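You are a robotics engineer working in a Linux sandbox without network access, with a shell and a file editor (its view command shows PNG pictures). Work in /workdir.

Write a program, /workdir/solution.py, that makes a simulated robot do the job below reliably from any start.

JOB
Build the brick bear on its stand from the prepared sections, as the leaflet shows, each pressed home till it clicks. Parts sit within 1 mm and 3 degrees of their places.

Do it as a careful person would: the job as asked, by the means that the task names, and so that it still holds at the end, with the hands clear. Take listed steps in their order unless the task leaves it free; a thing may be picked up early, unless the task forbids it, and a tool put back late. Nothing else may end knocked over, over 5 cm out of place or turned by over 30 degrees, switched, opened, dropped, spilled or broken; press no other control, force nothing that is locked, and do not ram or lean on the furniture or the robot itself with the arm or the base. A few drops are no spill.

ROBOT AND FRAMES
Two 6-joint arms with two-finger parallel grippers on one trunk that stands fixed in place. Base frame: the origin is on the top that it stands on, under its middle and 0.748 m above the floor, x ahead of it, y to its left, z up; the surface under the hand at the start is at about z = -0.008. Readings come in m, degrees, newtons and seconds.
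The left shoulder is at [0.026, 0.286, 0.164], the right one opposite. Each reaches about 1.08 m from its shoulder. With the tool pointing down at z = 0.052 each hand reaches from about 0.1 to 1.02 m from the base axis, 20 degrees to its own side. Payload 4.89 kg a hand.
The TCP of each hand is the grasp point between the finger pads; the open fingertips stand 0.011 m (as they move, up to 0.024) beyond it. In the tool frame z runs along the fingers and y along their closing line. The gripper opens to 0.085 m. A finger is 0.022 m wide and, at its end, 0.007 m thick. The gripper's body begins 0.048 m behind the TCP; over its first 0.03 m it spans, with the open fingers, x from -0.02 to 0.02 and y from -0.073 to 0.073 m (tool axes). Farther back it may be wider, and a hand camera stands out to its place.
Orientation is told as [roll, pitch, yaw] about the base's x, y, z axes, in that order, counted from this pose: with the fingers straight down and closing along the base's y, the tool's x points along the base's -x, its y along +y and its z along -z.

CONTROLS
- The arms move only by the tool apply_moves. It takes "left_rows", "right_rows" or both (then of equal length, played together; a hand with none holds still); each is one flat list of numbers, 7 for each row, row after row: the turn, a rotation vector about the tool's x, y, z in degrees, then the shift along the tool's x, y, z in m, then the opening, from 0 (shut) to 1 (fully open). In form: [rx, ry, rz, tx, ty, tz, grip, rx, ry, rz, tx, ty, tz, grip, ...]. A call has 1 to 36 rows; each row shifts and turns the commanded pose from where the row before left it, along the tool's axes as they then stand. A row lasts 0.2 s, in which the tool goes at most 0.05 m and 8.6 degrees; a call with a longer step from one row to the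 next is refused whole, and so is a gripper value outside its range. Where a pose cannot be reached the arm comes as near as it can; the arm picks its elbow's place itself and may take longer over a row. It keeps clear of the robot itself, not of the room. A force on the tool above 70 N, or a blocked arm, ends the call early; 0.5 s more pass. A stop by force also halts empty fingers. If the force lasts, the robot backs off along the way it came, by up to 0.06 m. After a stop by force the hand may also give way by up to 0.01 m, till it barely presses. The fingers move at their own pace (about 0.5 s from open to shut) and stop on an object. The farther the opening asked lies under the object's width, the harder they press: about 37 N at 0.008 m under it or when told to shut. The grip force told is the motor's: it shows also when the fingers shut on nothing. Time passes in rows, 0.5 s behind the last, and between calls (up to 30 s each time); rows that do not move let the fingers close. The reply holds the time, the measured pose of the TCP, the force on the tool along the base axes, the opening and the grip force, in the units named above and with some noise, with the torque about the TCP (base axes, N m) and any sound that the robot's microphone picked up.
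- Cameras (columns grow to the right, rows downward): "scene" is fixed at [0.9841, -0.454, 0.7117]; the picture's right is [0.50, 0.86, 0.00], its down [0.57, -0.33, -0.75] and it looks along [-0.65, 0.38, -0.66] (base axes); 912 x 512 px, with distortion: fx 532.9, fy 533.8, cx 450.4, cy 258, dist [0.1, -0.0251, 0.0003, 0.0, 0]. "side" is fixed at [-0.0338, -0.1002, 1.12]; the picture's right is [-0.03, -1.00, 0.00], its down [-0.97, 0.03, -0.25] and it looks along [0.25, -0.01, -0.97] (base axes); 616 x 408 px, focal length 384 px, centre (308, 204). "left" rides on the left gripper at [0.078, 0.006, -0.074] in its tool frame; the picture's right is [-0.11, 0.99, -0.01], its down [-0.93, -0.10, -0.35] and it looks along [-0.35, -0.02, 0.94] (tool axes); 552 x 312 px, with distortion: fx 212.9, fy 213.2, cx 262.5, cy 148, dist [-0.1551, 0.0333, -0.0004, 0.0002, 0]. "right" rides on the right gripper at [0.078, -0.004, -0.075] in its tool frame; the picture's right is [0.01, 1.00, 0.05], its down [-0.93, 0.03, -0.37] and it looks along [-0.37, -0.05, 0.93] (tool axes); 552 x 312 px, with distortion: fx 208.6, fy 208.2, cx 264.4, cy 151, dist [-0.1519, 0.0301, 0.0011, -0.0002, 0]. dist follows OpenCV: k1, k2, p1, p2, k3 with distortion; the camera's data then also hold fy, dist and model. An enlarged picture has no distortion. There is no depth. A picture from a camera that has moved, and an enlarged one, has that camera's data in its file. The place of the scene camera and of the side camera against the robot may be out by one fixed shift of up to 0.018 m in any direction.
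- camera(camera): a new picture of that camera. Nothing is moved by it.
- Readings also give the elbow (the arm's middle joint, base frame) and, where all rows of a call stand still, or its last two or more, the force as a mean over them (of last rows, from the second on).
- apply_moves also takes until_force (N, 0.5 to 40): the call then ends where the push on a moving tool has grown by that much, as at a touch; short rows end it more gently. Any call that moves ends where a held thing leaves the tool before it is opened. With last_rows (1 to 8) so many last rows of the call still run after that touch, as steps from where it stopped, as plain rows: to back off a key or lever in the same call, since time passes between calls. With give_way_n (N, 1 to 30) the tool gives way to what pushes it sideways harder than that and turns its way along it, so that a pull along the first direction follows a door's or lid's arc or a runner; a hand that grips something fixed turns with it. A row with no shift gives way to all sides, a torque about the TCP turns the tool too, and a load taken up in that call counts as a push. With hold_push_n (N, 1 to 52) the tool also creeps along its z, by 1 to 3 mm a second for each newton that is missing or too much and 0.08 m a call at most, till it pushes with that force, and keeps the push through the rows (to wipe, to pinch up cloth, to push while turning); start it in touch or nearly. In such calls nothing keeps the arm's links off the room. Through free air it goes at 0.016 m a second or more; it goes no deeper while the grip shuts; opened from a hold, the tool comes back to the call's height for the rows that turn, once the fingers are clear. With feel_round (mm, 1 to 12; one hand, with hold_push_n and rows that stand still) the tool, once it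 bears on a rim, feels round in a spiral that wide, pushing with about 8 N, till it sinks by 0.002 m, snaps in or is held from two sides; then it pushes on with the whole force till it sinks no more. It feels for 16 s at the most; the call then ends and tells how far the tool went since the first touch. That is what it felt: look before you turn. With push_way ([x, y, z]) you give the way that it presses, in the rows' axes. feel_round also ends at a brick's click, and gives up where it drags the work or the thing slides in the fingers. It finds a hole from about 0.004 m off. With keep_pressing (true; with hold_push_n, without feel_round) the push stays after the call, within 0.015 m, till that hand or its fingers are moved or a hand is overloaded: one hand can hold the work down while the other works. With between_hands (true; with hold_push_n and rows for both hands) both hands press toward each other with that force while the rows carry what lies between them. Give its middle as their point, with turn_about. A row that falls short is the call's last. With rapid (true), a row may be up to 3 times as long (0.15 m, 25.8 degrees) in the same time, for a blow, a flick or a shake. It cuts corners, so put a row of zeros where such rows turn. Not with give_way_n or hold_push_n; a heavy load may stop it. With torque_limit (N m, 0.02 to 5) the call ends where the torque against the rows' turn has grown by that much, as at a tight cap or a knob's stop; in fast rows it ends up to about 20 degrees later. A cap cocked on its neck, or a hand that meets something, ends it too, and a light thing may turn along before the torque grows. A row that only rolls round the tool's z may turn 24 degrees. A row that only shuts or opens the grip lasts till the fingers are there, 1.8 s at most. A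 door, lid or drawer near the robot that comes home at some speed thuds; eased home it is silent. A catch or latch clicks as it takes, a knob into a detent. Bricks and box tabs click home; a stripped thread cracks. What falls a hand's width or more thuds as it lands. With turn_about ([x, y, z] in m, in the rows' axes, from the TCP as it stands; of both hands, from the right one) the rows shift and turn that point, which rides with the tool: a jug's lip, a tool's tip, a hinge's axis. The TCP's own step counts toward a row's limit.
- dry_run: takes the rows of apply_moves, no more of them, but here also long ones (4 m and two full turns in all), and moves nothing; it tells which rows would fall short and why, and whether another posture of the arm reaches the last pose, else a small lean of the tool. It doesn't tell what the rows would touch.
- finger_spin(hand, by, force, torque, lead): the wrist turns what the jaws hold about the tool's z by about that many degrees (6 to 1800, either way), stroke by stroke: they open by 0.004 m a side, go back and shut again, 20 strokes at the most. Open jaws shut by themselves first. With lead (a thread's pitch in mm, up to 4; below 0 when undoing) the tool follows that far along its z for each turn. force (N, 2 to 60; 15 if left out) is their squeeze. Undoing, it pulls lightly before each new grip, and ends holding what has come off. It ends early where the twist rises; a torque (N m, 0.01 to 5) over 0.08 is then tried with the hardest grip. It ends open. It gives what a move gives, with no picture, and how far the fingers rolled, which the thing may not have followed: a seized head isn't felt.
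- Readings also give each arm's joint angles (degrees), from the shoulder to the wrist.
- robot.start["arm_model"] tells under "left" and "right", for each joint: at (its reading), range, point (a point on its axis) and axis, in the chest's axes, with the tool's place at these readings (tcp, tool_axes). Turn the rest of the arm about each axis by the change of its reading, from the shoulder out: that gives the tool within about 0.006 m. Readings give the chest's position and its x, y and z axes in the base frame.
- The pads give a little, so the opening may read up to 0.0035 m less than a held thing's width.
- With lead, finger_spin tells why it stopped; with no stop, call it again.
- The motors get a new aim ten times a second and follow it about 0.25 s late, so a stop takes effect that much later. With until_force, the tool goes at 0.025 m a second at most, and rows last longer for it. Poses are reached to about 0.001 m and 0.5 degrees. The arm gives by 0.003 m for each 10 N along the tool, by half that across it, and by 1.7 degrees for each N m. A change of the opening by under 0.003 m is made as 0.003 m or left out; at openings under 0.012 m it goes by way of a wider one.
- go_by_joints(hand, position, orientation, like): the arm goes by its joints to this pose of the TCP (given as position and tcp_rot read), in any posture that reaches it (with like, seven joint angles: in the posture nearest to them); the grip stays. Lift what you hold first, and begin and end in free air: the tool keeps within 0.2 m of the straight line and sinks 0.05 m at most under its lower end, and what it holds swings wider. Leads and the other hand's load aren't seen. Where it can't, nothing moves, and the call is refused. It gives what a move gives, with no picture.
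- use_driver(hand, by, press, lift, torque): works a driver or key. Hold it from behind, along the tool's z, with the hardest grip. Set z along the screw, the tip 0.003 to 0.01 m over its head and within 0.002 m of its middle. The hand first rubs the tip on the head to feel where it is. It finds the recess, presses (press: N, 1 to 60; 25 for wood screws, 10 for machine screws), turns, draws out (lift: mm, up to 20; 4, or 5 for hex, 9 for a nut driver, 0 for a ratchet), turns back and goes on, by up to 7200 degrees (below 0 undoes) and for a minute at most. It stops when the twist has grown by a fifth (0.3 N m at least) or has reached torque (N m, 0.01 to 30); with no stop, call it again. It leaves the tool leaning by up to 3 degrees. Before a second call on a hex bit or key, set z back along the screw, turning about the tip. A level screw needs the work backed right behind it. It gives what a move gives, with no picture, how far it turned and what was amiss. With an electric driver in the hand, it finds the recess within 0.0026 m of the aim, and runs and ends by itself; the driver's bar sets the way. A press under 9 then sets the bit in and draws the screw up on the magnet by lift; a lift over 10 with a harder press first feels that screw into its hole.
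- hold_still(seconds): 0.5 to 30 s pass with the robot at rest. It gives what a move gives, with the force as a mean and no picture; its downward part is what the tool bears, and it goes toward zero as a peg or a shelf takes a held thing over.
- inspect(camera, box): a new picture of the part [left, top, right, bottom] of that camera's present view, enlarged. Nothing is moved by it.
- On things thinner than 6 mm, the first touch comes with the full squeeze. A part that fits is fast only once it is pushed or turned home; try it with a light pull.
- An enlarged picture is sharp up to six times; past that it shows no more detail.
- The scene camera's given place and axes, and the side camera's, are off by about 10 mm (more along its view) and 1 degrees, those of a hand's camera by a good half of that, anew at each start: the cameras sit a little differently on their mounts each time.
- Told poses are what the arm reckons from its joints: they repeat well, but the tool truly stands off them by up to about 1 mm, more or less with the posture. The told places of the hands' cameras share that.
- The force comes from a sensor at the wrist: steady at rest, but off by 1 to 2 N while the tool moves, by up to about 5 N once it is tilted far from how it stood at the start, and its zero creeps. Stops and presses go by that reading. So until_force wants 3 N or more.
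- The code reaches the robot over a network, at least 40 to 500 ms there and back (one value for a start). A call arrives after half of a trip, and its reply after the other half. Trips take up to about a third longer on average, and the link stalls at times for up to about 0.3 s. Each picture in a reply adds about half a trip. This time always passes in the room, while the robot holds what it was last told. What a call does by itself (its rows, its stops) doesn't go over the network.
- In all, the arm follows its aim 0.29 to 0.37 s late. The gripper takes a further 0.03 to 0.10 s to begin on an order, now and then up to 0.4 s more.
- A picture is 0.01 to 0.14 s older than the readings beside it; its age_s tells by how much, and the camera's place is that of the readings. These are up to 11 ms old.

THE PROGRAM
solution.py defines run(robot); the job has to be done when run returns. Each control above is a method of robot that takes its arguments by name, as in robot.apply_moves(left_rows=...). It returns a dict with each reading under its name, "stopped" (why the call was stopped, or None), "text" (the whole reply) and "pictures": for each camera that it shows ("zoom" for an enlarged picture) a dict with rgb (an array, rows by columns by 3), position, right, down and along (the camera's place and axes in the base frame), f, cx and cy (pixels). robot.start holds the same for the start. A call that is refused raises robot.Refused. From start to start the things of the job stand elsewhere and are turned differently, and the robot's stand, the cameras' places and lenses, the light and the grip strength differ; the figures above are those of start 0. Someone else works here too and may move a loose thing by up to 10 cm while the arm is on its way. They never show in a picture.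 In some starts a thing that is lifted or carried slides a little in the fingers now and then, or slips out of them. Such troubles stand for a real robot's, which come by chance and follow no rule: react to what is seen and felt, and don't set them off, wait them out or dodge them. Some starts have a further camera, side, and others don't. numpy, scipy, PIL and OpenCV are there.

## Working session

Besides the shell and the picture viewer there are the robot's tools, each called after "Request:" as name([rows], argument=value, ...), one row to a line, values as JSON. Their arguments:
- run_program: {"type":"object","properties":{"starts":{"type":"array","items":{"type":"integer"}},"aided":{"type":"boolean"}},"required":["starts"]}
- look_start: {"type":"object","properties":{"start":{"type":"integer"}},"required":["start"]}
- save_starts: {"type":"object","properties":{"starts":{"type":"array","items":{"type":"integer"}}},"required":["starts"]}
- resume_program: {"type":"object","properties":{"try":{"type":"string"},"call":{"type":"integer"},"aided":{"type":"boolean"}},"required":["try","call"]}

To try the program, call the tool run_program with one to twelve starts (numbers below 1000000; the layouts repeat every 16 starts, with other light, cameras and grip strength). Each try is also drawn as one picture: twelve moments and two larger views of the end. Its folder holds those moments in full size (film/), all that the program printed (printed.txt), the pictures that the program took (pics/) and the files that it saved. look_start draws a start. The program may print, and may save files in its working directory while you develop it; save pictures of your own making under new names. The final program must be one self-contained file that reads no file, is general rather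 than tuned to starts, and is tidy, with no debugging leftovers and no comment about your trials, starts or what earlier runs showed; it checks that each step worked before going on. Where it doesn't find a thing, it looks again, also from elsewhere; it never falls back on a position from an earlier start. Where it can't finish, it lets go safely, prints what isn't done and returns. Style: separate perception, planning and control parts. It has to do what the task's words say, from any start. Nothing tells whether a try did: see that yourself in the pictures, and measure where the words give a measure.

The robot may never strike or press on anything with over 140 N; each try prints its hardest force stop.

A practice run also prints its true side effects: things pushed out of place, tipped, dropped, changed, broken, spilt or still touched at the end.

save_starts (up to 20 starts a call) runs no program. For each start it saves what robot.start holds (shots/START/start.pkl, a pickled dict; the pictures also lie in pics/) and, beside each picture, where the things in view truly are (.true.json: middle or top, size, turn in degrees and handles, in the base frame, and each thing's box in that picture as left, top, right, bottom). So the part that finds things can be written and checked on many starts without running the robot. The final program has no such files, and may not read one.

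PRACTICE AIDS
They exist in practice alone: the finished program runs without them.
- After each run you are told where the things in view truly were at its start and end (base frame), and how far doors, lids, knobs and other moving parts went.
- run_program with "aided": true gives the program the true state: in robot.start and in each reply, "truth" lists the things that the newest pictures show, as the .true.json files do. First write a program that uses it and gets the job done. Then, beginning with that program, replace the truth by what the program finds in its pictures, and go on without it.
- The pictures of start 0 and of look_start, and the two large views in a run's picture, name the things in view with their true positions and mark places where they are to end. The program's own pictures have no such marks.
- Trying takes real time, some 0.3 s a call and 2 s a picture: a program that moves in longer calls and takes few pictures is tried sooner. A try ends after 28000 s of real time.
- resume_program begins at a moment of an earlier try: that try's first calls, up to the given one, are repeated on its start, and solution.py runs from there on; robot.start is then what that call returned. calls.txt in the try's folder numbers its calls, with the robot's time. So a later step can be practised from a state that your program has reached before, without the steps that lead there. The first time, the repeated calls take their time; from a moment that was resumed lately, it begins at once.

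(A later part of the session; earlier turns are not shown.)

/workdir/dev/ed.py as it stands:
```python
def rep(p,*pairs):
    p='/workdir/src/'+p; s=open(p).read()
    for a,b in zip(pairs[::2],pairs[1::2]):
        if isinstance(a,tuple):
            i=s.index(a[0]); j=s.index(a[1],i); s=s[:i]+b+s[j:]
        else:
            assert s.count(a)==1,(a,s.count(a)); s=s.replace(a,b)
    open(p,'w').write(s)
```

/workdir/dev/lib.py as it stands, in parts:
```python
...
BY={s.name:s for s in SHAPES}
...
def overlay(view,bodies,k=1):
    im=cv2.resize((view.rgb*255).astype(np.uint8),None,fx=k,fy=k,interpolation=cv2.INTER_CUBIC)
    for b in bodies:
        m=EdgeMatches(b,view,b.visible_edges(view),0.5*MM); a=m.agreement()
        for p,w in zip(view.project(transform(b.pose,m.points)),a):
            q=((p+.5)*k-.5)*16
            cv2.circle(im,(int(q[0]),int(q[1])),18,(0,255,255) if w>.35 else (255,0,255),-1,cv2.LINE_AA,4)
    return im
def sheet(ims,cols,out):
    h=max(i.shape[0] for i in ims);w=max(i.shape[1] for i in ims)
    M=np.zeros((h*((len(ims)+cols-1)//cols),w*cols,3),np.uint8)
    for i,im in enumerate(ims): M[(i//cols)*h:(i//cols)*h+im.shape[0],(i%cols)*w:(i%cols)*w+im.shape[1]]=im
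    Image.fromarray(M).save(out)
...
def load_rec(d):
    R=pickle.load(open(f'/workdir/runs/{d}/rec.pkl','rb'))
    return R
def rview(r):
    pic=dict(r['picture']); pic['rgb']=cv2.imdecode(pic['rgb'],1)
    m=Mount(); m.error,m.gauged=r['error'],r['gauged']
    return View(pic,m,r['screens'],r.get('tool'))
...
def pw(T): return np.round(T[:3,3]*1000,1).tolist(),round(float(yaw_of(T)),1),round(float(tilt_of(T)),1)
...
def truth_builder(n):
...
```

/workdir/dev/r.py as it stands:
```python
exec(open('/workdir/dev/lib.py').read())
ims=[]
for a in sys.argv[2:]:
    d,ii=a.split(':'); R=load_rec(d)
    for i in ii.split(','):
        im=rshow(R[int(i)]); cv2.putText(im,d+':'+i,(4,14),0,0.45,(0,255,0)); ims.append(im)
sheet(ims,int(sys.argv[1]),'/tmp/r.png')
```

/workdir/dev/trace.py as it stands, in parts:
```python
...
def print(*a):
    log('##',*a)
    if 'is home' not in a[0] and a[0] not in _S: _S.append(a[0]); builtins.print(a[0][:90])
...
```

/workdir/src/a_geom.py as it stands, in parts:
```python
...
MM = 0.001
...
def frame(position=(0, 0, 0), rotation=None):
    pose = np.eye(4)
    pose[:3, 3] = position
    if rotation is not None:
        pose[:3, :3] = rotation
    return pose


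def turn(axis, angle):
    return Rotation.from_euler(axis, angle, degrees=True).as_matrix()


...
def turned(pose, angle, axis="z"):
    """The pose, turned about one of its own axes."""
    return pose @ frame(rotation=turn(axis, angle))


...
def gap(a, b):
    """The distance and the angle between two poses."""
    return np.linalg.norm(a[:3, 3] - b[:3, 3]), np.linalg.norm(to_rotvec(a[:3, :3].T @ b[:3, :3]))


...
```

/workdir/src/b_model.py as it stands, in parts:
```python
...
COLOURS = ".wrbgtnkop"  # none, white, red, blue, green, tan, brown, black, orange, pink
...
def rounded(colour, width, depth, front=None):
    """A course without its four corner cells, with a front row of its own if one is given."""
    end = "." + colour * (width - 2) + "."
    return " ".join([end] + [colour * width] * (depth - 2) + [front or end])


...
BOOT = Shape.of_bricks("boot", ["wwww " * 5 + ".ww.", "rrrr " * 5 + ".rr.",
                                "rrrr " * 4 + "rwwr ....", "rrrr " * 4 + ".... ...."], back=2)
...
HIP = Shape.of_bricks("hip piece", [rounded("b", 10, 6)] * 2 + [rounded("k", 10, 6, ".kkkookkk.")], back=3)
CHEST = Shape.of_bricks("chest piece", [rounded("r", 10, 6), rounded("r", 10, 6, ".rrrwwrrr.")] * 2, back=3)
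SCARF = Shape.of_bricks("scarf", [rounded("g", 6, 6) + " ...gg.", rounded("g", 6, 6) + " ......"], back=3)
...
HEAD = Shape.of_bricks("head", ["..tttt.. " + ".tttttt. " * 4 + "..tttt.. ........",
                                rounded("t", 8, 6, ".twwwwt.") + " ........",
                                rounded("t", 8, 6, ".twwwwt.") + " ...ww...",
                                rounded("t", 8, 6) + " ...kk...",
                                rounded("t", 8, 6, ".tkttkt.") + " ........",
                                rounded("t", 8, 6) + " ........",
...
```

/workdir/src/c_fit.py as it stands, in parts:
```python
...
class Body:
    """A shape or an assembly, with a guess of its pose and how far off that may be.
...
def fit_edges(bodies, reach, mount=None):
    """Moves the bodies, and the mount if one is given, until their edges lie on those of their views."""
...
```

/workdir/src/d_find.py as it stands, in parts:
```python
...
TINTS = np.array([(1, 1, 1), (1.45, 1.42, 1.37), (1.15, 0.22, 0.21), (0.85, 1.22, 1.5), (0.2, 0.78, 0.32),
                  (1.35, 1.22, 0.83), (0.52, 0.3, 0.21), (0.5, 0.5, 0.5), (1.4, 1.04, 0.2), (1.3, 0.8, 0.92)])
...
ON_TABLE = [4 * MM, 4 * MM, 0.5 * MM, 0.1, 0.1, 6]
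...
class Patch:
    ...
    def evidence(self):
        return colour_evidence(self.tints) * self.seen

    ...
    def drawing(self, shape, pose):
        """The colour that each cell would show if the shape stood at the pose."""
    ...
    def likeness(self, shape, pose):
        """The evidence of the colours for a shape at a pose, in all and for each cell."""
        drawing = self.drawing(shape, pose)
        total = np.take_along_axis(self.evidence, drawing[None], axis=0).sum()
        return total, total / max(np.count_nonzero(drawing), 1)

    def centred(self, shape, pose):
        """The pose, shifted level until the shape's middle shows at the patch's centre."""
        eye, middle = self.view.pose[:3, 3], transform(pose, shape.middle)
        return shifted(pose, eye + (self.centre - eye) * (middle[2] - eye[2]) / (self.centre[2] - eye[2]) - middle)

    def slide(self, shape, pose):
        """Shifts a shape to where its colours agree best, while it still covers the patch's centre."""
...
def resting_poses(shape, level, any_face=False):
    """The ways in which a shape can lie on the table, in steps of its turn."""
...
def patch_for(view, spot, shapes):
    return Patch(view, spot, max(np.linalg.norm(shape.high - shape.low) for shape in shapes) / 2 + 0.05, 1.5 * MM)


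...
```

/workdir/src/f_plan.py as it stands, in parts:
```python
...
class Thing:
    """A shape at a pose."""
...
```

View /tmp/r.png

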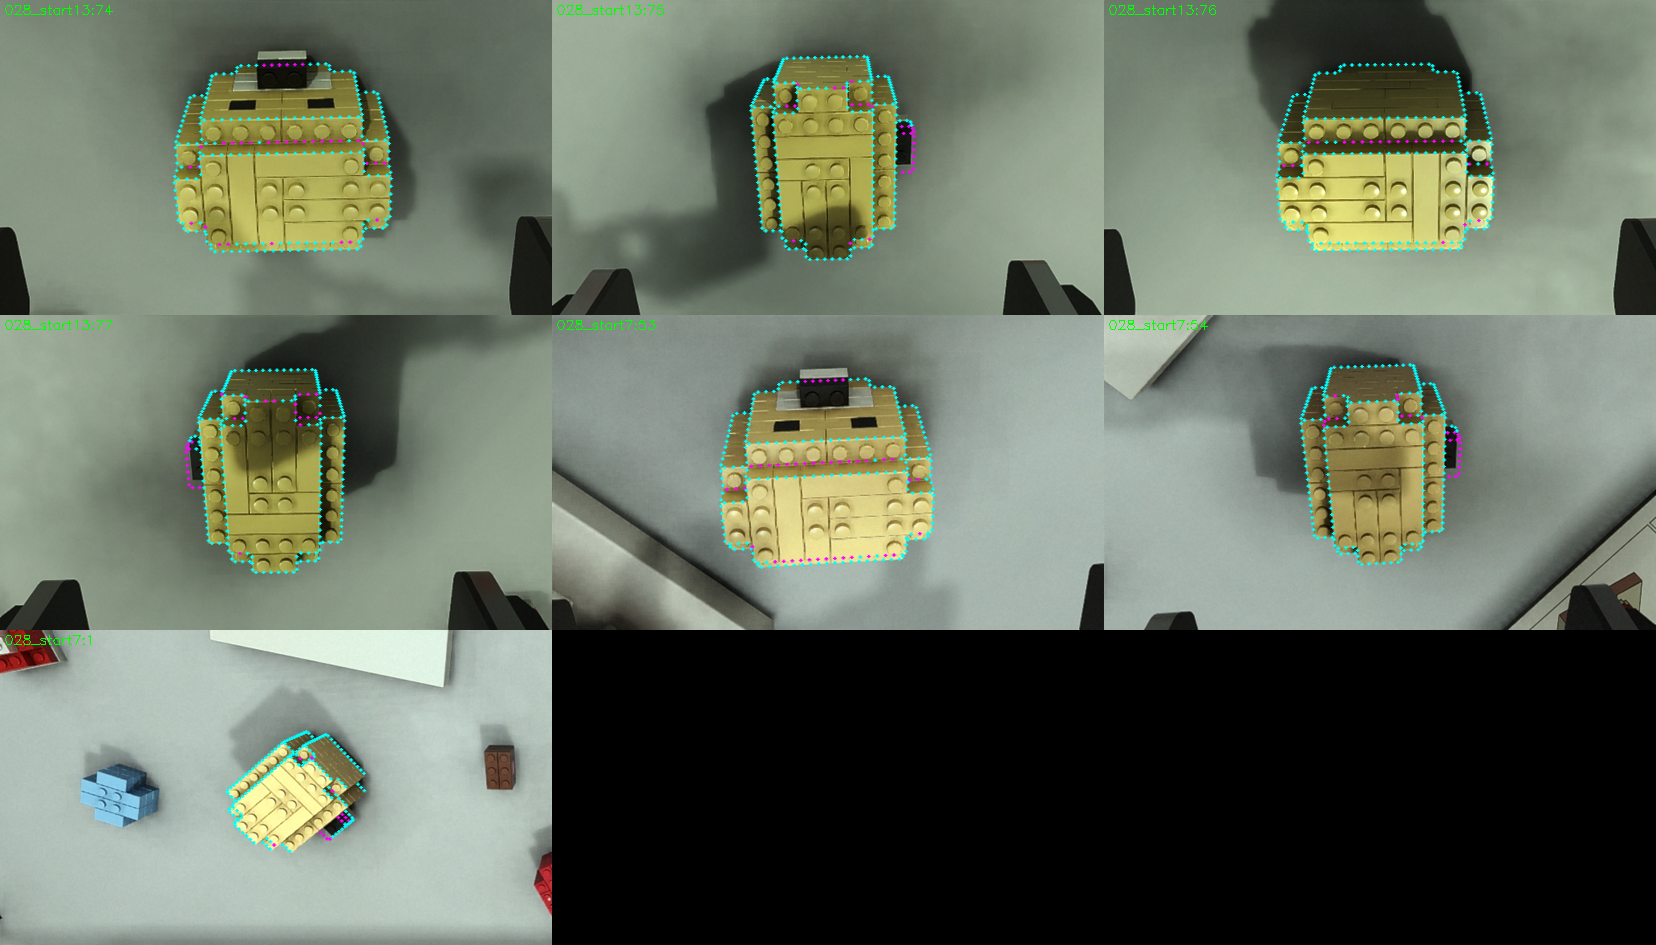

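```bash
cd /workdir && cat > /tmp/h.py <<'E'
exec(open('/workdir/dev/lib.py').read())
ims=[]
for d,i in (('028_start13',74),('028_start7',53)):
    r=load_rec(d)[i]; v=rview(r); pose=turned(r['result'][1],180)
    b=fit_edges([Body(HEAD,pose,ON_TABLE,[v])],2*MM)
    p=patch_for(v,r['spot'],[HEAD])
    print(b.support,p.likeness(HEAD,b.pose),p.likeness(HEAD,r['result'][1]))
    ims.append(overlay(v,[b],3)[100:800,450:1250])
    pal=np.clip(TINTS*150,0,255).astype(np.uint8)
    a=np.hstack([pal[p.drawing(HEAD,b.pose)],np.clip(p.tints*150,0,255).astype(np.uint8)])
    ims.append(cv2.resize(a,None,fx=3,fy=3,interpolation=0))
sheet(ims,2,'/tmp/r.png')
E
python3 /tmp/h.py
```

```text
0.7277509677346179 (np.float32(6504.683), np.float64(2.5538606617466626)) (np.float32(6731.287), np.float64(2.666912483904517))
0.7085890941087857 (np.float32(7734.404), np.float64(2.8053695352171744)) (np.float32(7819.316), np.float64(2.843387606534091))
```

View /tmp/r.png

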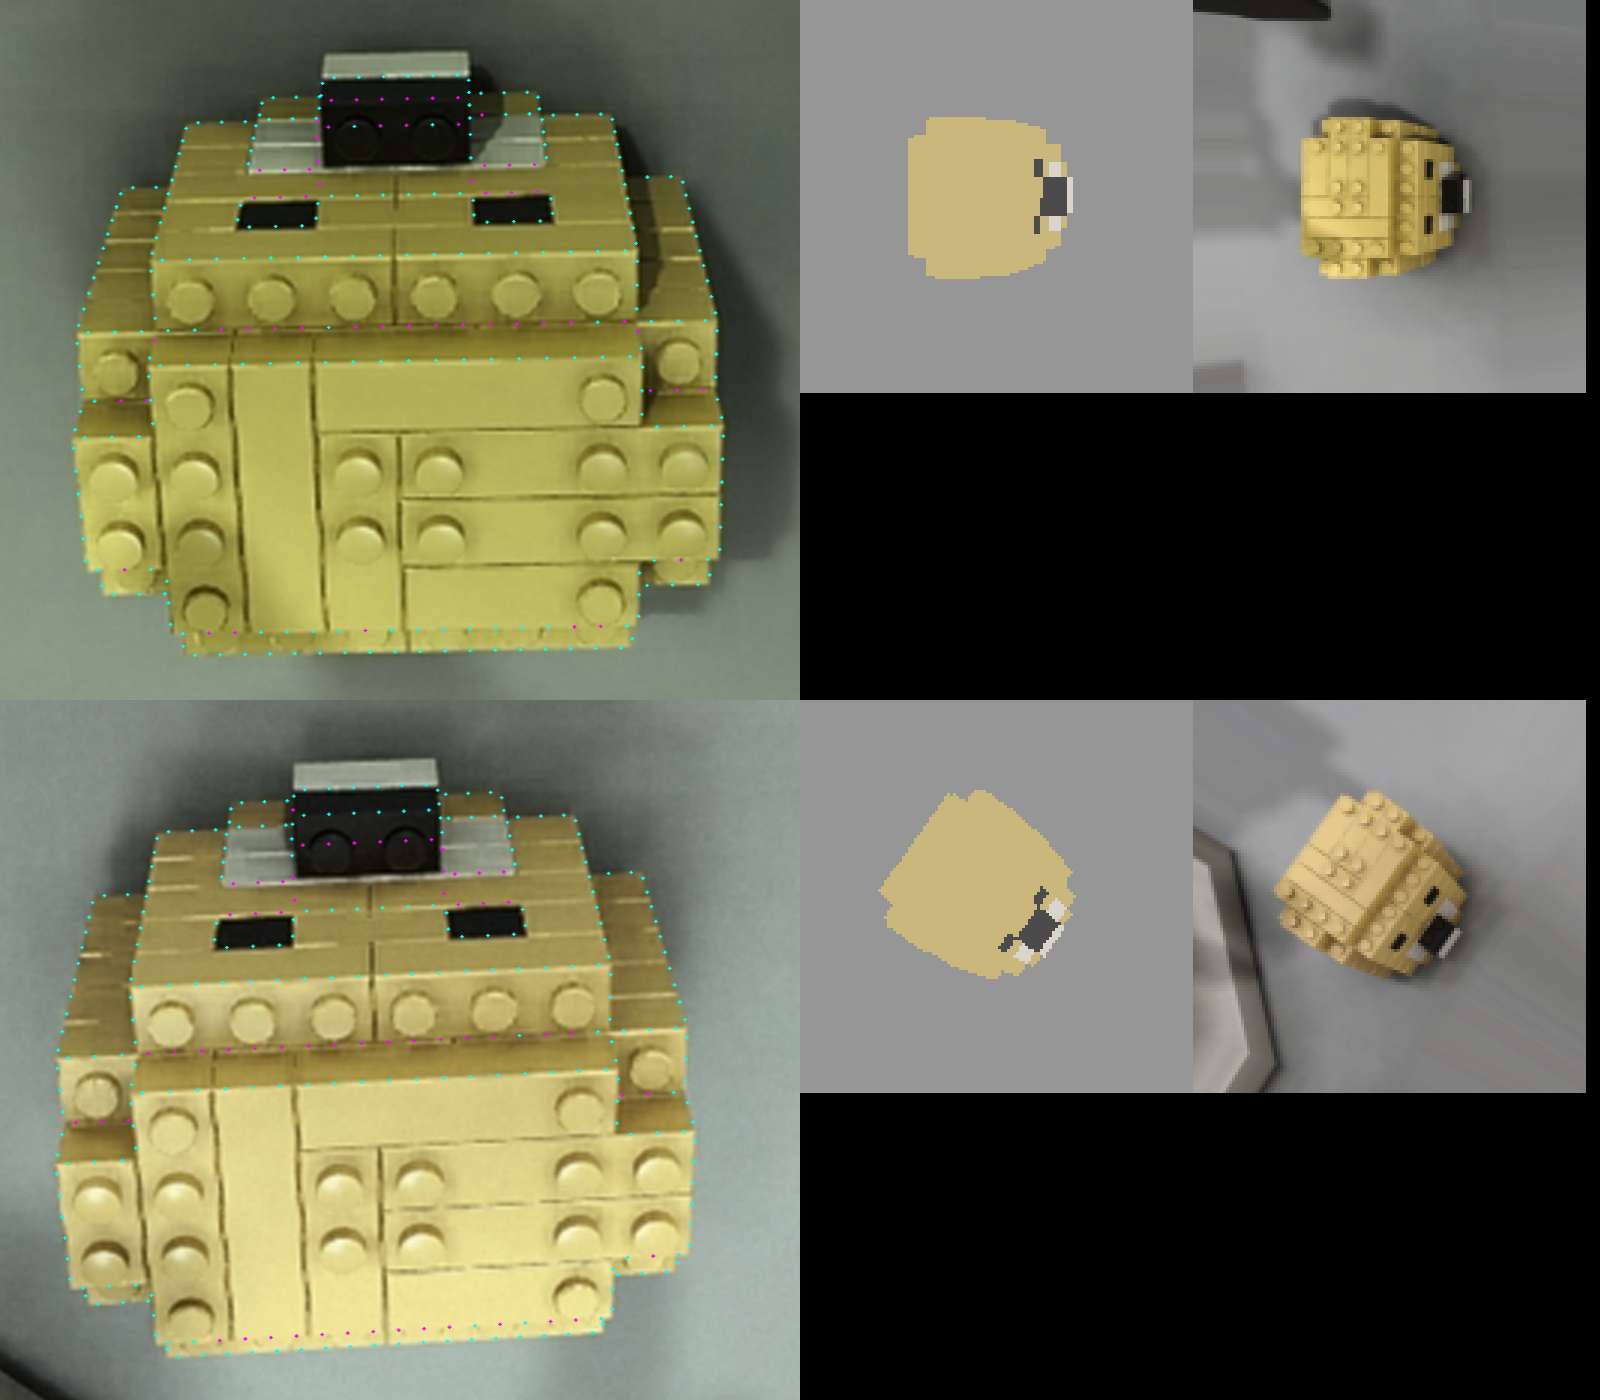

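```bash
cd /workdir && cat > /tmp/e.py <<'E'
exec(open('/workdir/dev/ed.py').read())
rep('b_model.py','''".twwwwt.") + " ........",
                                rounded("t", 8, 6, ".twwwwt.") + " ...ww...",
                                rounded("t", 8, 6) + " ...kk...",''','''".twwwwt.") + " ...ww...",
                                rounded("t", 8, 6, ".twwwwt.") + " ...kk...",
                                rounded("t", 8, 6) + " ........",''')
E
python3 /tmp/e.py; python3 /tmp/h.py
cat > dev/t_face.py <<'E'
exec(open('/workdir/dev/lib.py').read())
for d in sys.argv[1:]:
    n=int(d.split('start')[1]); tb=truth_builder(n%16); out={}
    for i,r in enumerate(load_rec(d)):
        if r['kind']=='id' and r['result'] and BY.get(r['result'][0]) in (HIP,CHEST,HEAD,SCARF,BOOT):
            s=BY[r['result'][0]]; pose=r['result'][1]; v=rview(r)
            t=[p for p in tb.scene.parts if p.shape is s and np.linalg.norm((p.pose-pose)[:2,3])<0.015]
            p=patch_for(v,r['spot'],[s]); m=p.likeness(s,pose)[0]-p.likeness(s,turned(pose,180))[0]
            ok='?' if not t else '' if gap(t[0].pose,pose)[1]<30 else 'X'
            out.setdefault(s.name,[]).append('%d:%.0f%s'%(i,m,ok))
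    print(d,' | '.join(k[:4]+' '+' '.join(v) for k,v in out.items() if k!='boot'))
E
python3 dev/t_face.py $(cd runs; ls -d 028_*)
```

```text
0.7482583130259918 (np.float32(6759.9463), np.float64(2.631353168183145)) (np.float32(6731.287), np.float64(2.666912483904517))
0.730916106550412 (np.float32(8059.063), np.float64(2.8927002829437365)) (np.float32(7819.316), np.float64(2.843387606534091))
028_start0 ches 0:665 16:660 52:887 53:806 | head 1:-216X 15:-243X 65:920 66:55 67:946 68:31 | scar 3:240 25:291 26:326 56:267? | hip  6:832 44:1043 45:903 48:578? 49:845?
028_start11 ches 0:708 45:1222 46:750 | scar 1:372 49:266 | head 2:-75 58:1012 59:1 | hip  6:711 18:530 19:880 20:734 41:1041 42:837
028_start13 ches 0:641 16:768 17:893 18:916 19:915 49:954 50:871 | scar 1:317 53:99 57:311? 62:130? 65:225? | hip  10:706 45:837 46:823 | head 12:-397X 24:913 25:-1 26:894 27:16 74:-28? 75:81? 76:905? 77:-77? 78:-10? 79:40? 80:911? 81:-100? 82:36? 83:51? 84:952? 85:-61? 86:13? 87:16? 88:759? 89:-63?
028_start3 head 1:-241X | scar 2:313 | ches 8:867 24:895 25:818 | hip  11:855 27:1048 29:0X 49:1031
028_start4 ches 0:810 19:784 20:770 21:914 22:734 23:753 24:1112 25:1088 26:988 52:934 53:913 | head 1:68 65:-480X 66:110 | scar 4:205X 29:361 30:367 56:193? | hip  8:704 48:968 49:859
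028_start6 ches 0:659 43:942 44:911 | head 1:-134X 56:-500X 57:13 58:-519X 59:2 | scar 2:319 47:241 | hip  4:887 39:919 40:801
028_start7 ches 0:606 40:1434 41:775 | head 1:99 53:-235X 54:7 55:-226X 56:-7 | scar 2:362 44:260 | hip  5:922 36:1046 37:848
028_start9 ches 0:618 15:690 16:1157 17:998 18:932 46:1305 47:894 | head 1:-137X 61:184? 64:850? 65:-16? | hip  7:741 25:821 26:964 42:1049? 43:703? | scar 8:298 50:189
```

```bash
cd /workdir && awk '$1>=877 && $1<=1082' runs/028_start13/log.txt | cut -c1-120
```

```text
877 STEP scarf
877 PICK right scarf ([275.6, -59.3, -2.8], 125.4, 0.0) roll -5 w 0.048
881 id 62 [282.0, -55.0, -3.0] 1 False ('scarf', ([274.7, -58.3, -3.0], 125.7, 0.0), '0.75 2.89')
895 inhand 63 [ 0.45 0.09 -0.3 0.05 0. 0.01]
895 bear [-0.42 -0.37 -0.23 0.01 0. 0.14] 0.86
900 inhand 64 [ 0.06 -0. -0.14 0.05 0.01 0.02]
902 hover [-0.14 -0.25 7.6 ] [ 0.06 -0.1 0.19] [-0.04 0.74 -0.26]
905 hover [-0.14 -0.25 3.6 ] [ 0.06 -0.1 0.19] [-0.33 -0.06 0.1 ]
907 hover [-0.14 -0.25 3.5 ] [ 0.06 -0.1 0.19] [-0.37 -0.02 0.09]
908 push [-0.11 -0.15 2.4 ] [ 0.06 -0.1 0.19] [-0.44 -0.17 -0.62]
910 push [-0.21 -0.12 1.5 ] [ 0.06 -0.2 0.19] [-0.23 0.04 0.87]
912 push [-0.21 -0.12 1.5 ] [ 0.06 -0.1 0.19] [0.24 0.03 2.83]
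913 push [-0.21 -0.12 1.5 ] [ 0.06 -0.1 0.19] [ 1.8 -0.14 8.4 ]
915 press [-0.21 -0.12 1.5 ] [ 0.06 -0.2 0.19] [ 1.07 -0.1 5.68]
916 find_studs [0.58 0.04 1.9 ] [-0.04 -0.1 0.09] [-1.59 -1.28 2.45]
918 push [0.58 0.04 1.9 ] [-0.04 -0.1 0.09] [-1.54 -1.32 2.49]
920 push [ 0.46 -0.02 1.9 ] [ 0.06 -0.2 0.19] [ 1.52 -0.14 8.39]
921 push [ 0.33 -0.08 1.9 ] [-0.04 -0.2 0.19] [ 2.68 -0.61 14.06]
923 push [ 0.4 -0.21 1.7 ] [ 0.06 -0.1 0.19] [ 1.62 -0.38 18.51]
925 press [0.42 0.2 1.8 ] [-0.14 -0.1 0.19] [ 0.1 -2.04 5.78]
926 find_studs [0.3 0.14 1.8 ] [-0.04 -0.3 0.09] [ 4.28 -1.07 6.61]
928 find_studs [ 0.46 -0.65 1.6 ] [ 0.16 -0.1 0.19] [-0.98 1.49 4.9 ]
930 find_studs [0.45 0.3 1.7 ] [-0.14 -0.1 0.19] [-0.06 -1.9 5.4 ]
931 find_studs [-0.58 -0.31 1.4 ] [ 0.06 -0.1 0.19] [1.48 0.68 5.94]
933 find_studs [ 0.71 -0.21 1.6 ] [-0.04 -0.1 0.09] [-2.18 -1.26 4.54]
934 find_studs [0.68 0.01 1.6 ] [-0.14 -0.2 0.19] [ 3.1 -3.11 6.22]
936 push [ 0.55 -0.05 1.6 ] [ 0.06 -0.3 0.19] [ 4.24 -1.3 6.45]
938 push [ 0.65 -0.08 1.7 ] [ 0.06 -0.1 0.19] [-1.51 0.45 7.63]
939 push [ 0.55 -0.05 1.6 ] [ 0.06 -0.2 0.19] [ 2.72 -0.39 13.94]
941 push [ 0.65 -0.08 1.6 ] [ 0.06 -0.2 0.19] [ 1.64 -0.14 19.18]
942 push [ 0.55 -0.05 1.6 ] [ 0.06 -0.3 0.19] [ 2.67 -0.24 24.07]
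944 press [ 0.62 -0.18 1.6 ] [ 0.06 -0.2 0.19] [1.29 0.06 6.14]
946 find_studs [ 0.59 -0.59 1.6 ] [ 0.16 -0.2 0.09] [1.21 2.13 3.37]
947 find_studs [ 0.65 -0.08 1.6 ] [-0.04 -0.1 0.19] [-0.84 -1.32 2.96]
949 find_studs [-1.18 -0.54 1.6 ] [ 0.06 -0.2 0.19] [5.11 0.93 4.78]
950 push [-0.84 -0.13 1.5 ] [-0.04 -0.1 0.09] [-2.09 -1.09 5.61]
952 push [-0.87 -0.22 1.5 ] [ 0.06 -0.1 0.19] [-1.64 0.73 8.26]
954 push [-0.99 -0.29 1.5 ] [-0.04 -0.1 0.19] [ 3.53 0.18 14.39]
955 push [-0.84 -0.13 0.8 ] [0.06 0. 0.19] [ 2.07 0.43 17.92]
957 push [-0.87 0.09 0.4 ] [0.06 0. 0.09] [ 2.39 -2.33 23.26]
958 press [-0.71 -0.06 0.4 ] [ 0.06 -0.1 0.19] [-1.47 -0.15 5.66]
958 INSERTED True
960 TAMP
966 hover [-0.18 -0.45 6.8 ] [ 0.1 -0.1 -0.16] [-0.48 -0.15 -0.62]
969 hover [0.2 0.38 4.5 ] [ 0.1 -0.1 -0.16] [0.06 1.04 0.03]
971 hover [0.2 0.38 4.5 ] [ 0.1 -0.1 -0.16] [0.1 1.04 0.05]
972 push [0.23 0.47 3.6 ] [ 0.1 -0.1 -0.16] [ 0.08 -0.15 0.22]
974 push [0.01 0.44 3.3 ] [ 0.1 -0.1 -0.16] [ 0.75 -0.44 2.73]
976 push [0.01 0.44 3.2 ] [ 0.1 -0.1 -0.16] [ 2.39 -0.7 8.05]
977 push [0.26 0.57 3.1 ] [-0.3 0.3 -0.16] [ 1.31 -0.13 12.82]
979 push [0.26 0.88 3. ] [-0.3 0.3 -0.16] [ 2.24 -0.56 17.74]
980 push [0.26 0.88 3. ] [-0.2 0.6 -0.16] [ 0.85 -0.19 22.52]
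982 push [0.26 0.88 2.9 ] [-0.2 0.6 -0.16] [ 1.75 -0.38 27.8 ]
984 push [0.26 0.88 2.9 ] [-0.2 0.6 -0.16] [ 2.51 -0.46 30.8 ]
985 push [0.35 0.85 2.8 ] [-0.2 0.8 -0.16] [ 0.5 0.14 35.42]
987 push [0.35 0.85 2.8 ] [-0.2 0.8 -0.16] [ 1.6 -0.08 40.75]
988 push [0.35 0.85 2.7 ] [-0.1 0.8 -0.16] [ 2.92 -0.33 46.09]
990 press [0.06 0.94 3.2 ] [-0.3 0.2 -0.16] [ 0.8 -0.53 4.49]
991 TAMPED False 0
994 SECTION (np.float64(0.8859353307480273), (np.float64(0.0021769457139420067), np.float64(0.909928733870197)))
994 ## Setback: the scarf did not go home.
996 STEP scarf
996 PICK right scarf ([389.5, -262.5, 103.9], -161.4, 0.1) roll -76 w 0.048
1003 id 65 [389.0, -262.0, 104.0] 1 False ('scarf', ([389.5, -262.8, 104.0], -161.4, 0.0), '0.91 3.01')
1015 inhand 66 [-0.29 0.21 0.02 -0.02 -0.02 0.03]
1015 bear [ 0.96 -0.13 -0.04 -0.02 -0. -0.31] 0.86
1020 inhand 67 [-0.01 -0.05 0.01 -0.03 -0.02 0.03]
1022 hover [-0.32 -0.06 8.06] [-0.01 0.09 0.12] [-0.83 0.75 -0.01]
1025 hover [ 0.54 -0.33 2.96] [-0.01 0.09 0.12] [ 0.39 0.08 -0.22]
1027 hover [ 0.54 -0.33 2.96] [-0.01 0.09 0.12] [ 0.46 0.15 -0.2 ]
1028 push [ 0.69 -0.17 1.76] [-0.01 0.09 0.12] [ 0. -0.16 -0.01]
1030 push [ 0.6 -0.14 1.76] [-0.01 0.09 0.12] [ 0.05 -0.32 -0.05]
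1032 push [ 0.54 -0.33 1.26] [0.09 0.09 0.02] [ 0.6 -0.39 2.68]
1033 push [ 0.47 -0.2 1.26] [0.09 0.09 0.02] [ 2.04 -0.39 8.37]
1035 press [ 0.5 -0.11 1.26] [-0.01 0.09 0.02] [ 0.66 -0.29 3.17]
1036 find_studs [-0.51 0.01 1.26] [-0.01 0.09 0.02] [ 1.1 -0.32 3.8 ]
1038 find_studs [ 0.17 -0.84 1.26] [0.09 0.09 0.12] [-0.59 0.83 3.17]
1040 find_studs [0.27 0.81 1.16] [-0.01 0.19 0.12] [-0.12 -1.65 2.55]
1041 find_studs [-0.68 0.48 0.86] [ 0.09 -0.02 -0.08] [0.91 0.39 3.87]
1043 push [-0.68 0.48 0.86] [ 0.09 -0.02 -0.08] [0.99 0.5 3.92]
1044 push [-0.74 0.29 0.86] [ 0.19 -0.02 -0.08] [2.2 2.11 7.11]
1046 push [-0.61 0.35 0.56] [ 0.09 0.18 -0.18] [ 0.73 -0.13 11.23]
1048 push [-0.71 0.38 0.46] [-0.01 -0.01 -0.28] [ 1.07 -0.14 16.37]
1050 ! right None click [-0.76 -0.89 17.36]
1050 push [-0.61 0.35 -1.04] [ 0.09 -0.12 -0.18] [ 1.37 -0.28 17.57]
1051 press [-0.7 0.07 -0.94] [ 0.19 -0.12 -0.28] [1.39 1.27 3.45]
1051 INSERTED True
1052 TAMP
1058 hover [-0.06 0.38 6.9 ] [-0.1 0. -0.25] [-0.87 0.34 -1.31]
1061 hover [-0.46 -0.54 4. ] [-0.1 0. -0.25] [ 0.24 -0.32 0.9 ]
1063 hover [-0.46 -0.54 4. ] [-0.1 0. -0.25] [ 0.26 -0.37 0.89]
1064 push [-0.27 -0.6 2.8 ] [-0.1 0. -0.25] [-0.1 -0.06 -0.03]
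1066 push [-0.37 -0.57 1.8 ] [-0.1 0. -0.25] [ 0.47 0.18 -0.33]
1068 push [ 0.24 -0.97 1.8 ] [-0.1 0.1 -0.25] [-1.02 0.61 1.79]
1069 push [ 0.3 -0.46 1.8 ] [-0.1 -0. 0.25] [0.21 0.33 5.15]
1071 push [ 0.3 -0.46 1.7 ] [-0.1 -0. 0.25] [1.33 0.42 8.55]
1072 push [ 0.3 -0.46 1.7 ] [-0.1 -0. 0.25] [ 2.83 0.18 13.88]
1074 push [ 0.61 -0.14 1.4 ] [-0.2 0.3 0.24] [-0.04 -2.31 18.52]
1076 push [ 0.61 -0.14 1.3 ] [-0. 0.2 0.25] [ 2.03 0.13 23.9 ]
1078 push [ 0.58 -0.24 1.2 ] [-0. 0.2 0.25] [ 3.53 0.02 29.27]
1079 press [ 0.51 -0.11 1.6 ] [-0.1 -0. 0.25] [0.35 0.85 7.02]
1080 TAMPED True 1
1080 ## The scarf is home.
1080 STEP first arm
1080 PICK right arm ([208.3, -41.1, -2.7], 119.9, 0.0) roll 71 w 0.016
```

```bash
cd /workdir && cat > /tmp/c.py <<'E'
exec(open('/workdir/dev/lib.py').read())
for d in sorted(glob.glob('runs/028_*')):
    d=d[5:]; n=int(d.split('start')[1]); tb=truth_builder(n%16)
    for i,r in enumerate(load_rec(d)):
        if r['kind']=='id' and r['result'] and r['result'][0]=='head':
            pose=r['result'][1]; v=rview(r); s=HEAD
            t=[p for p in tb.scene.parts if p.shape is s and np.linalg.norm((p.pose-pose)[:2,3])<0.015]
            if n==13 and i in(74,75,77): t=[Thing(s,frame((0,0,0),turn('z',90)))]
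            if not t: continue
            if gap(t[0].pose,pose)[1]>30: pose=turned(pose,180)
            pose=fit_edges([Body(s,pose,ON_TABLE,[v])],2*MM).pose
            p=patch_for(v,r['spot'],[s]); D=p.drawing(s,pose); o=''
            for c in 'kw':
                m=D==COLOURS.index(c)
                if m.sum()>3: o+=' %s n%d %s ev %.1f tan %.1f'%(c,m.sum(),np.median(p.tints[m],axis=0),p.evidence[COLOURS.index(c)][m].mean(),p.evidence[5][m].mean())
            print(n,i,'%.0f'%(p.likeness(s,pose)[0]-p.likeness(s,turned(pose,180))[0]),o)
E
python3 /tmp/c.py
```

```text
0 1 217  k n83 [0.39 0.38 0.37] ev 1.8 tan -1.8 w n22 [0.48 0.47 0.42] ev 1.5 tan -0.9
0 15 238  k n81 [0.13 0.12 0.11] ev 1.7 tan -1.9 w n17 [0.49 0.49 0.44] ev 1.6 tan -0.7
0 65 919 
0 66 55  k n49 [0.26 0.26 0.25] ev 2.2 tan -2.1
0 67 940 
0 68 31  k n43 [0.26 0.25 0.24] ev 2.3 tan -2.2
11 2 -74  k n62 [0.84 0.85 0.85] ev -0.8 tan -2.8
11 58 1012 
11 59 1  k n39 [0.14 0.12 0.11] ev 2.2 tan -2.6
13 12 384  k n148 [0.19 0.18 0.14] ev 0.9 tan -0.9 w n100 [0.67 0.65 0.58] ev 1.8 tan 0.4
13 24 896 
13 25 -1  k n42 [0.18 0.17 0.12] ev 1.7 tan -2.2
13 26 896 
13 27 15  k n46 [0.17 0.16 0.14] ev 1.8 tan -2.2
13 74 28  k n132 [0.16 0.16 0.13] ev -0.7 tan -1.1 w n62 [0.87 0.85 0.76] ev 1.4 tan 0.1
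13 75 81  k n56 [0.15 0.15 0.14] ev 2.5 tan -2.5 w n6 [0.64 0.63 0.56] ev 2.3 tan 1.0
13 77 -77  k n41 [0.22 0.22 0.21] ev 2.7 tan -2.6
3 1 253  k n87 [0.14 0.14 0.13] ev 2.0 tan -1.8 w n35 [0.51 0.5  0.48] ev 1.2 tan -0.5
4 1 75  k n49 [0.36 0.36 0.37] ev 2.3 tan -2.4
4 65 480  k n139 [0.09 0.09 0.08] ev 0.7 tan -2.1 w n79 [0.36 0.35 0.31] ev 1.6 tan -0.4
4 66 104  k n51 [0.17 0.16 0.16] ev 2.3 tan -2.1
6 1 134  k n29 [0.43 0.4  0.28] ev 0.9 tan -1.2
6 56 501  k n128 [0.16 0.16 0.15] ev 1.8 tan -1.7 w n73 [0.55 0.54 0.48] ev 1.1 tan -1.1
6 57 13  k n50 [0.7  0.7  0.69] ev 0.8 tan -2.9 w n5 [0.54 0.53 0.44] ev 0.9 tan -1.2
6 58 529  k n132 [0.15 0.15 0.14] ev 1.6 tan -1.9 w n72 [0.54 0.53 0.47] ev 1.3 tan -1.1
6 59 2  k n48 [0.7  0.7  0.69] ev 0.7 tan -2.9 w n5 [0.51 0.51 0.47] ev 1.1 tan -1.2
7 1 101  k n79 [0.16 0.15 0.14] ev 1.7 tan -2.0 w n11 [0.39 0.37 0.32] ev 0.9 tan 1.4
7 53 241  k n140 [0.18 0.16 0.14] ev 0.6 tan -1.0 w n84 [0.85 0.81 0.74] ev 1.1 tan -0.0
7 54 5  k n53 [0.16 0.15 0.13] ev 1.8 tan -2.0 w n4 [0.48 0.45 0.39] ev 0.9 tan 0.8
7 55 220  k n140 [0.18 0.16 0.14] ev 0.4 tan -1.0 w n79 [0.84 0.79 0.71] ev 1.2 tan -0.0
7 56 -6  k n48 [0.17 0.16 0.13] ev 1.9 tan -2.1 w n5 [0.48 0.46 0.42] ev 1.2 tan 1.1
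9 1 136  k n86 [0.66 0.65 0.66] ev 0.5 tan -2.2 w n22 [0.63 0.62 0.6 ] ev 1.4 tan -1.1
```

```bash
cd /workdir && grep -v "dry" runs/028_start3/log.txt | awk '$1>=120' | cut -c1-135 | head -90; python3 dev/r.py 3 028_start3:11,27,28,29,30,49
```

```text
124 id 20 [192.0, -124.0, -9.0] 1 False ('bear', ([191.7, -122.5, -7.9], 169.0, 1.0), '0.87 2.47')
130 id 21 [193.0, -126.0, -9.0] 1 False ('bear', ([192.4, -126.9, -7.4], 169.1, 0.6), '0.86 2.17')
136 id 22 [196.0, -125.0, -9.0] 1 False ('bear', ([191.2, -122.9, -8.9], 168.5, 1.0), '0.58 1.98')
142 id 23 [188.0, -122.0, -9.0] 1 False ('bear', ([188.8, -126.5, -7.3], 169.1, 0.5), '0.85 2.19')
142 GAUGE [-0.67 -0.38 1.21 0.51 -0.15 -0.12] level -0.0094 [0.87 0.86 0.58 0.85] ('bear', np.float64(0.8), ([190.7, -125.8, -9.4], 169
142 park right
151 part head ([470.4, 164.8, -9.4], 109.8, 0.0)
151 part scarf ([432.7, 288.3, -9.4], 6.9, 0.0)
151 part boot ([388.7, -52.3, -9.4], 53.9, 0.0)
151 part leg ([391.8, -203.3, -9.4], 23.9, 0.0)
151 part arm ([371.1, 9.2, -9.4], 7.4, 0.0)
151 part arm ([437.3, -17.1, -9.4], 92.0, 0.0)
151 part ear ([333.4, -114.0, -9.4], 111.6, 0.0)
151 part chest piece ([242.2, 338.7, -9.4], -99.3, 0.0) AWKWARD
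151 part boot ([165.7, -210.5, -9.4], 83.8, 0.0)
151 part hip piece ([186.3, -394.3, -9.4], -172.1, 0.0) AWKWARD
151 part hat ([212.0, 33.1, -9.4], 26.6, 0.0)
151 part leg ([273.7, 51.9, -9.4], 12.3, 0.0)
151 part ear ([145.9, -301.7, -9.4], 24.9, 0.0) AWKWARD
151 PICK right chest piece ([242.2, 338.7, -9.4], -99.3, 0.0) roll -69 w 0.08
178 id 24 [241.0, 349.0, -9.0] 1 False ('chest piece', ([250.3, 339.3, -10.0], -99.9, 0.0), '0.87 3.11')
183 id 25 [246.0, 339.0, -9.0] 1 False ('chest piece', ([250.3, 339.8, -9.9], -99.8, 0.0), '0.85 2.90')
193 inhand 26 [-0.25 0.78 -4.48 3.78 -0.1 0.44]
205 ! right row 17 the force on the tool cha None [ 0.1 -0.4 0.8] [359.9, 94.2, 14.3]
208 PUT right ([360.2, 99.4, -9.4], -179.7, 0.0)
208 PICK right hip piece ([186.3, -394.3, -9.4], -172.1, 0.0) roll 23 w 0.048
213 id 27 [184.0, -401.0, -9.0] 1 False ('hip piece', ([181.0, -393.1, -9.6], -172.9, 0.0), '0.58 2.78')
218 id 28 [187.0, -394.0, -9.0] 1 False None
221 SCAN ('right', ([373.1, -357.1, 280.2], -170.8, 179.8))
221 id 29 [220.0, -400.0, -9.0] 10 False ('hip piece', ([180.7, -394.8, -9.4], 7.2, 0.0), '0.70 0.31')
221 ## Setback: the hip piece is not where it was.
224 park right
230 PICK left ear ([145.9, -301.7, -8.8], 24.9, 0.0) roll 8 w 0.024
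247 id 30 [149.0, -309.0, -9.0] 1 False ('ear', ([142.1, -299.9, -8.9], 24.7, 0.0), '0.75 3.00')
256 ## Setback: the fingers did not close well on the ear.
257 PICK left ear ([142.1, -299.9, -8.9], 24.7, 0.0) roll 8 w 0.024
260 id 31 [145.0, -308.0, -9.0] 1 False None
263 SCAN ('left', ([142.0, -299.6, 280.2], 115.3, 179.8))
263 id 32 [213.0, -347.0, -9.0] 10 False ('ear', ([207.4, -345.3, -8.9], 21.8, 0.0), '0.74 2.61')
263 ## Setback: the ear is not where it was.
266 STEP first boot
266 PICK left boot ([388.7, -52.3, -8.8], 53.9, 0.0) roll -85 w 0.048
270 id 33 [390.0, -62.0, -9.0] 1 False ('boot', ([385.9, -52.3, -9.1], 53.9, 0.0), '0.79 2.82')
285 inhand 34 [ 0.48 0.1 -0.2 0.01 -0.02 0.01]
285 bear [-0.21 0.85 -0.25 0. 0.01 0.82] 0.87
290 inhand 35 [-0.06 0.06 -2.36 0.07 -0.01 0.12]
290 ## Setback: the boot slid in the fingers.
291 inhand 36 [-0.03 -0. 0. 0.01 -0.01 0.02]
303 ! left row 18 the force on the tool cha None [-0.3 -0.6 0.8] [420.2, -100.1, 17.7]
306 PUT left ([412.1, -99.6, -8.8], 90.0, 0.0)
306 STEP first boot
306 PICK left boot ([412.1, -99.6, -8.8], 90.0, 0.0) roll -47 w 0.048
309 id 37 [419.0, -107.0, -9.0] 1 False ('boot', ([412.3, -100.0, -9.2], 90.7, 0.0), '0.76 2.82')
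322 inhand 38 [ 0.42 0.01 -0.26 0.01 0.01 0.01]
322 bear [-0.03 0.11 -0.36 0. 0.03 0. ] 0.89
327 inhand 39 [-0.1 0.05 -0.12 0. -0.03 0.01]
329 hover [-0.2 -0.35 7.89] [ 0.11 -0.2 -0. ] [-0.4 0.17 -0.55]
332 hover [-0.02 -0.21 3.79] [ 0.11 -0.2 -0. ] [-0.06 0.66 0.95]
333 hover [-0.02 -0.21 3.79] [ 0.11 -0.2 -0. ] [-0.03 0.67 0.93]
335 push [-0.12 -0.23 2.89] [ 0.11 -0.2 -0. ] [-0.12 -0.33 -0.27]
336 push [ 0.01 -0.41 1.79] [ 0.11 -0.2 -0. ] [-0.17 -0.5 -0.1 ]
338 push [ 0.01 -0.41 1.79] [ 0.11 -0.1 0.1 ] [ 0.32 -1. 2.45]
340 push [ 0.01 -0.41 1.79] [ 0.11 -0.1 0.1 ] [ 1.38 -2.27 7.52]
341 press [ 0.01 -0.41 1.79] [ 0.11 -0.1 0.1 ] [ 0.27 -1.09 2.83]
343 find_studs [0.03 1.22 1.79] [ 0.11 -0.1 0.1 ] [-0.32 -1.25 2.66]
344 find_studs [-0.66 -0.63 1.79] [ 0.21 -0.1 -0. ] [0.71 0.57 3.1 ]
346 find_studs [ 0.25 -0.06 1.69] [ 0.11 -0.1 0.1 ] [-0.69 -1.43 2.37]
348 find_studs [-0.77 0.57 1.89] [ 0.11 -0.2 -0. ] [ 1.46 -1.77 2.33]
349 push [-0.79 0.67 1.89] [ 0.11 -0.2 -0. ] [ 1.5 -1.67 2.28]
351 push [-0.66 0.49 1.89] [0.11 0.2 0.1 ] [0.03 1.04 6.06]
352 push [-0.77 0.57 1.89] [ 0.11 -0. -0.1 ] [ 2.1 -4.46 12.01]
354 press [-0.67 0.59 1.89] [-0.09 0.1 -0. ] [ 1.22 -2.04 2.58]
355 find_studs [ 0.56 -1.22 1.49] [ 0.01 0.1 -0. ] [0.04 0.51 1.54]
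357 push [ 0.43 -1.05 1.29] [-0.09 0.1 -0. ] [ 0.75 -0.97 3.04]
359 push [ 0.43 -1.05 1.29] [-0.09 0.1 -0. ] [ 0.7 -0.98 3.05]
360 push [ 0.35 -1.16 1.29] [ 0.11 0.1 -0.1 ] [1.78 0.16 6.35]
362 ! left None click [ 0.51 -2.25 8.73]
362 push [ 0.45 -1.14 -0.11] [ 0.11 0.1 -0. ] [-0.47 1.29 8.35]
363 press [ 0.37 -1.26 -0.11] [ 0.11 0.1 -0. ] [1.72 1.43 4.17]
363 INSERTED True
365 TAMP
371 hover [-0.26 0.32 6.6 ] [ 0.1 -0.1 -0. ] [-0.41 -0.19 -0.38]
374 hover [-0.27 0.41 4.8 ] [ 0.1 -0.1 -0. ] [-0.25 -0.01 0.28]
376 hover [-0.27 0.41 4.8 ] [ 0.1 -0.1 -0. ] [-0.28 -0.04 0.28]
377 push [ 0.15 -0.83 3.6 ] [ 0.1 -0.1 -0. ] [-0.08 0.09 0.04]
379 push [ 0.27 -0.91 2.4 ] [ 0.1 -0.1 -0. ] [-0.38 0.45 -0.02]
380 push [-0.66 -0.26 1.5 ] [ 0.1 -0.1 -0. ] [-0.27 0.26 0.62]
382 push [-0.39 0.49 1.6 ] [ 0.1 -0. -0. ] [-1.05 -0.44 3.18]
384 push [-0.49 0.48 1.5 ] [ 0.3 -0.1 -0.1] [0.86 1.7 7.92]
385 push [-0.41 0.59 1.4 ] [ 0.1 -0. -0. ] [ 1.25 -2.46 13.21]
```

View /tmp/r.png

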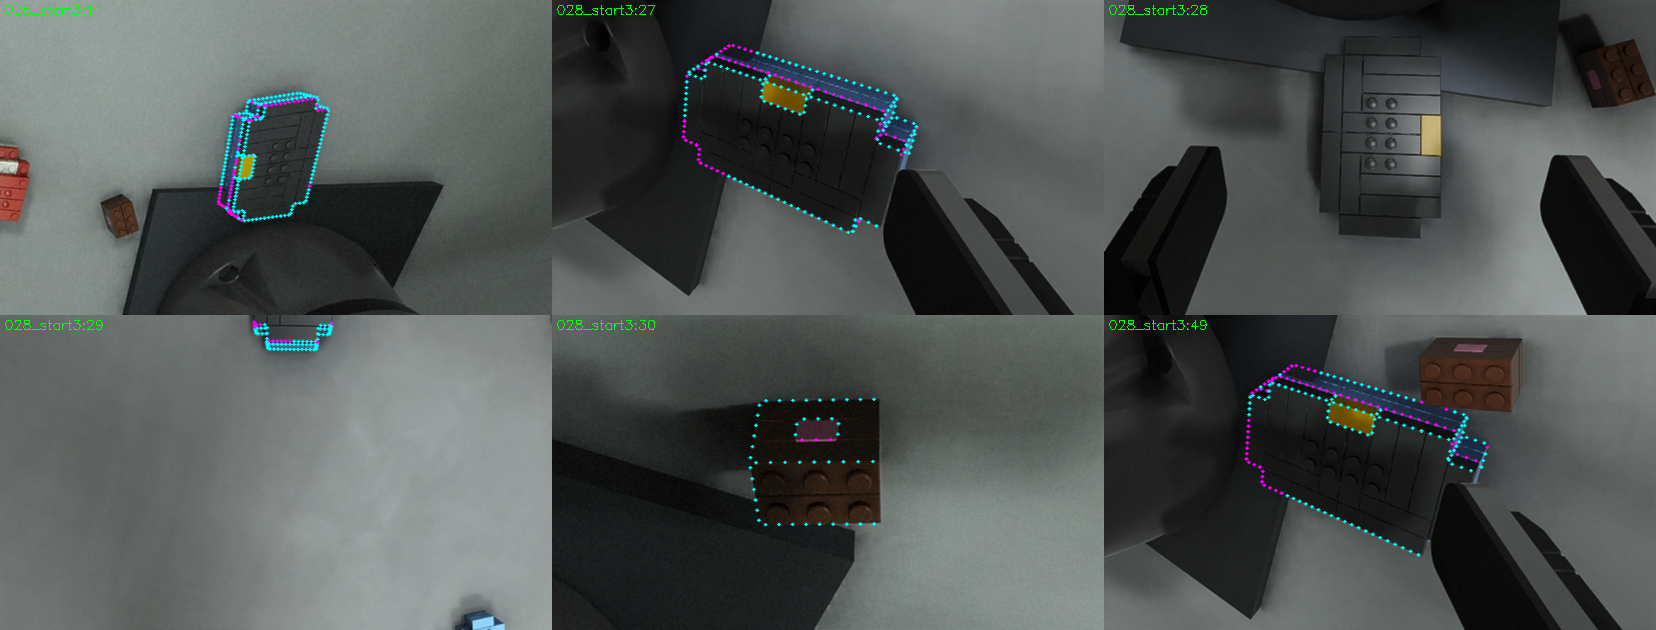

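```bash
cd /workdir && cat > /tmp/h.py <<'E'
exec(open('/workdir/dev/lib.py').read())
R=load_rec('028_start3'); r=R[28]; v=rview(r); ims=[]
p=patch_for(v,r['spot'],[HIP])
b=fit_edges([Body(HIP,R[27]['result'][1],ON_TABLE,[v])],3*MM); print(pw(b.pose),b.support,p.likeness(HIP,b.pose)); ims.append(overlay(v,[b],2))
g=sorted((p.slide(HIP,p.centred(HIP,q)) for q in resting_poses(HIP,r['spot'][2])),key=lambda g:-g[0])
for s,q in g[:5]: print(s,pw(q))
pal=np.clip(TINTS*150,0,255).astype(np.uint8)
a=np.hstack([pal[p.drawing(HIP,g[0][1])],np.clip(p.tints*150*p.seen[...,None],0,255).astype(np.uint8)])
ims.append(cv2.resize(a,None,fx=3,fy=3,interpolation=0))
sheet(ims,1,'/tmp/r.png')
E
python3 /tmp/h.py; grep -v "dry" runs/028_start3/log.txt | awk '$1>=700' | grep -v "^[0-9]* \(hover\|push\|find\|press\)" | cut -c1-135 | tail -42 | head -30
```

```text
([180.7, -392.9, -9.6], -173.1, 0.0) 0.6289088097170347 (np.float32(1844.4263), np.float64(0.9194547704542622))
2789.1044921875 ([142.1, -391.4, -9.4], 130.0, 0.0)
2779.153564453125 ([150.7, -427.1, -9.4], 80.0, 0.0)
2777.7607421875 ([143.6, -384.3, -9.4], 120.0, 0.0)
2631.172119140625 ([146.4, -375.7, -9.4], 110.0, 0.0)
2626.109619140625 ([139.3, -397.1, -9.4], 140.0, 0.0)
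```

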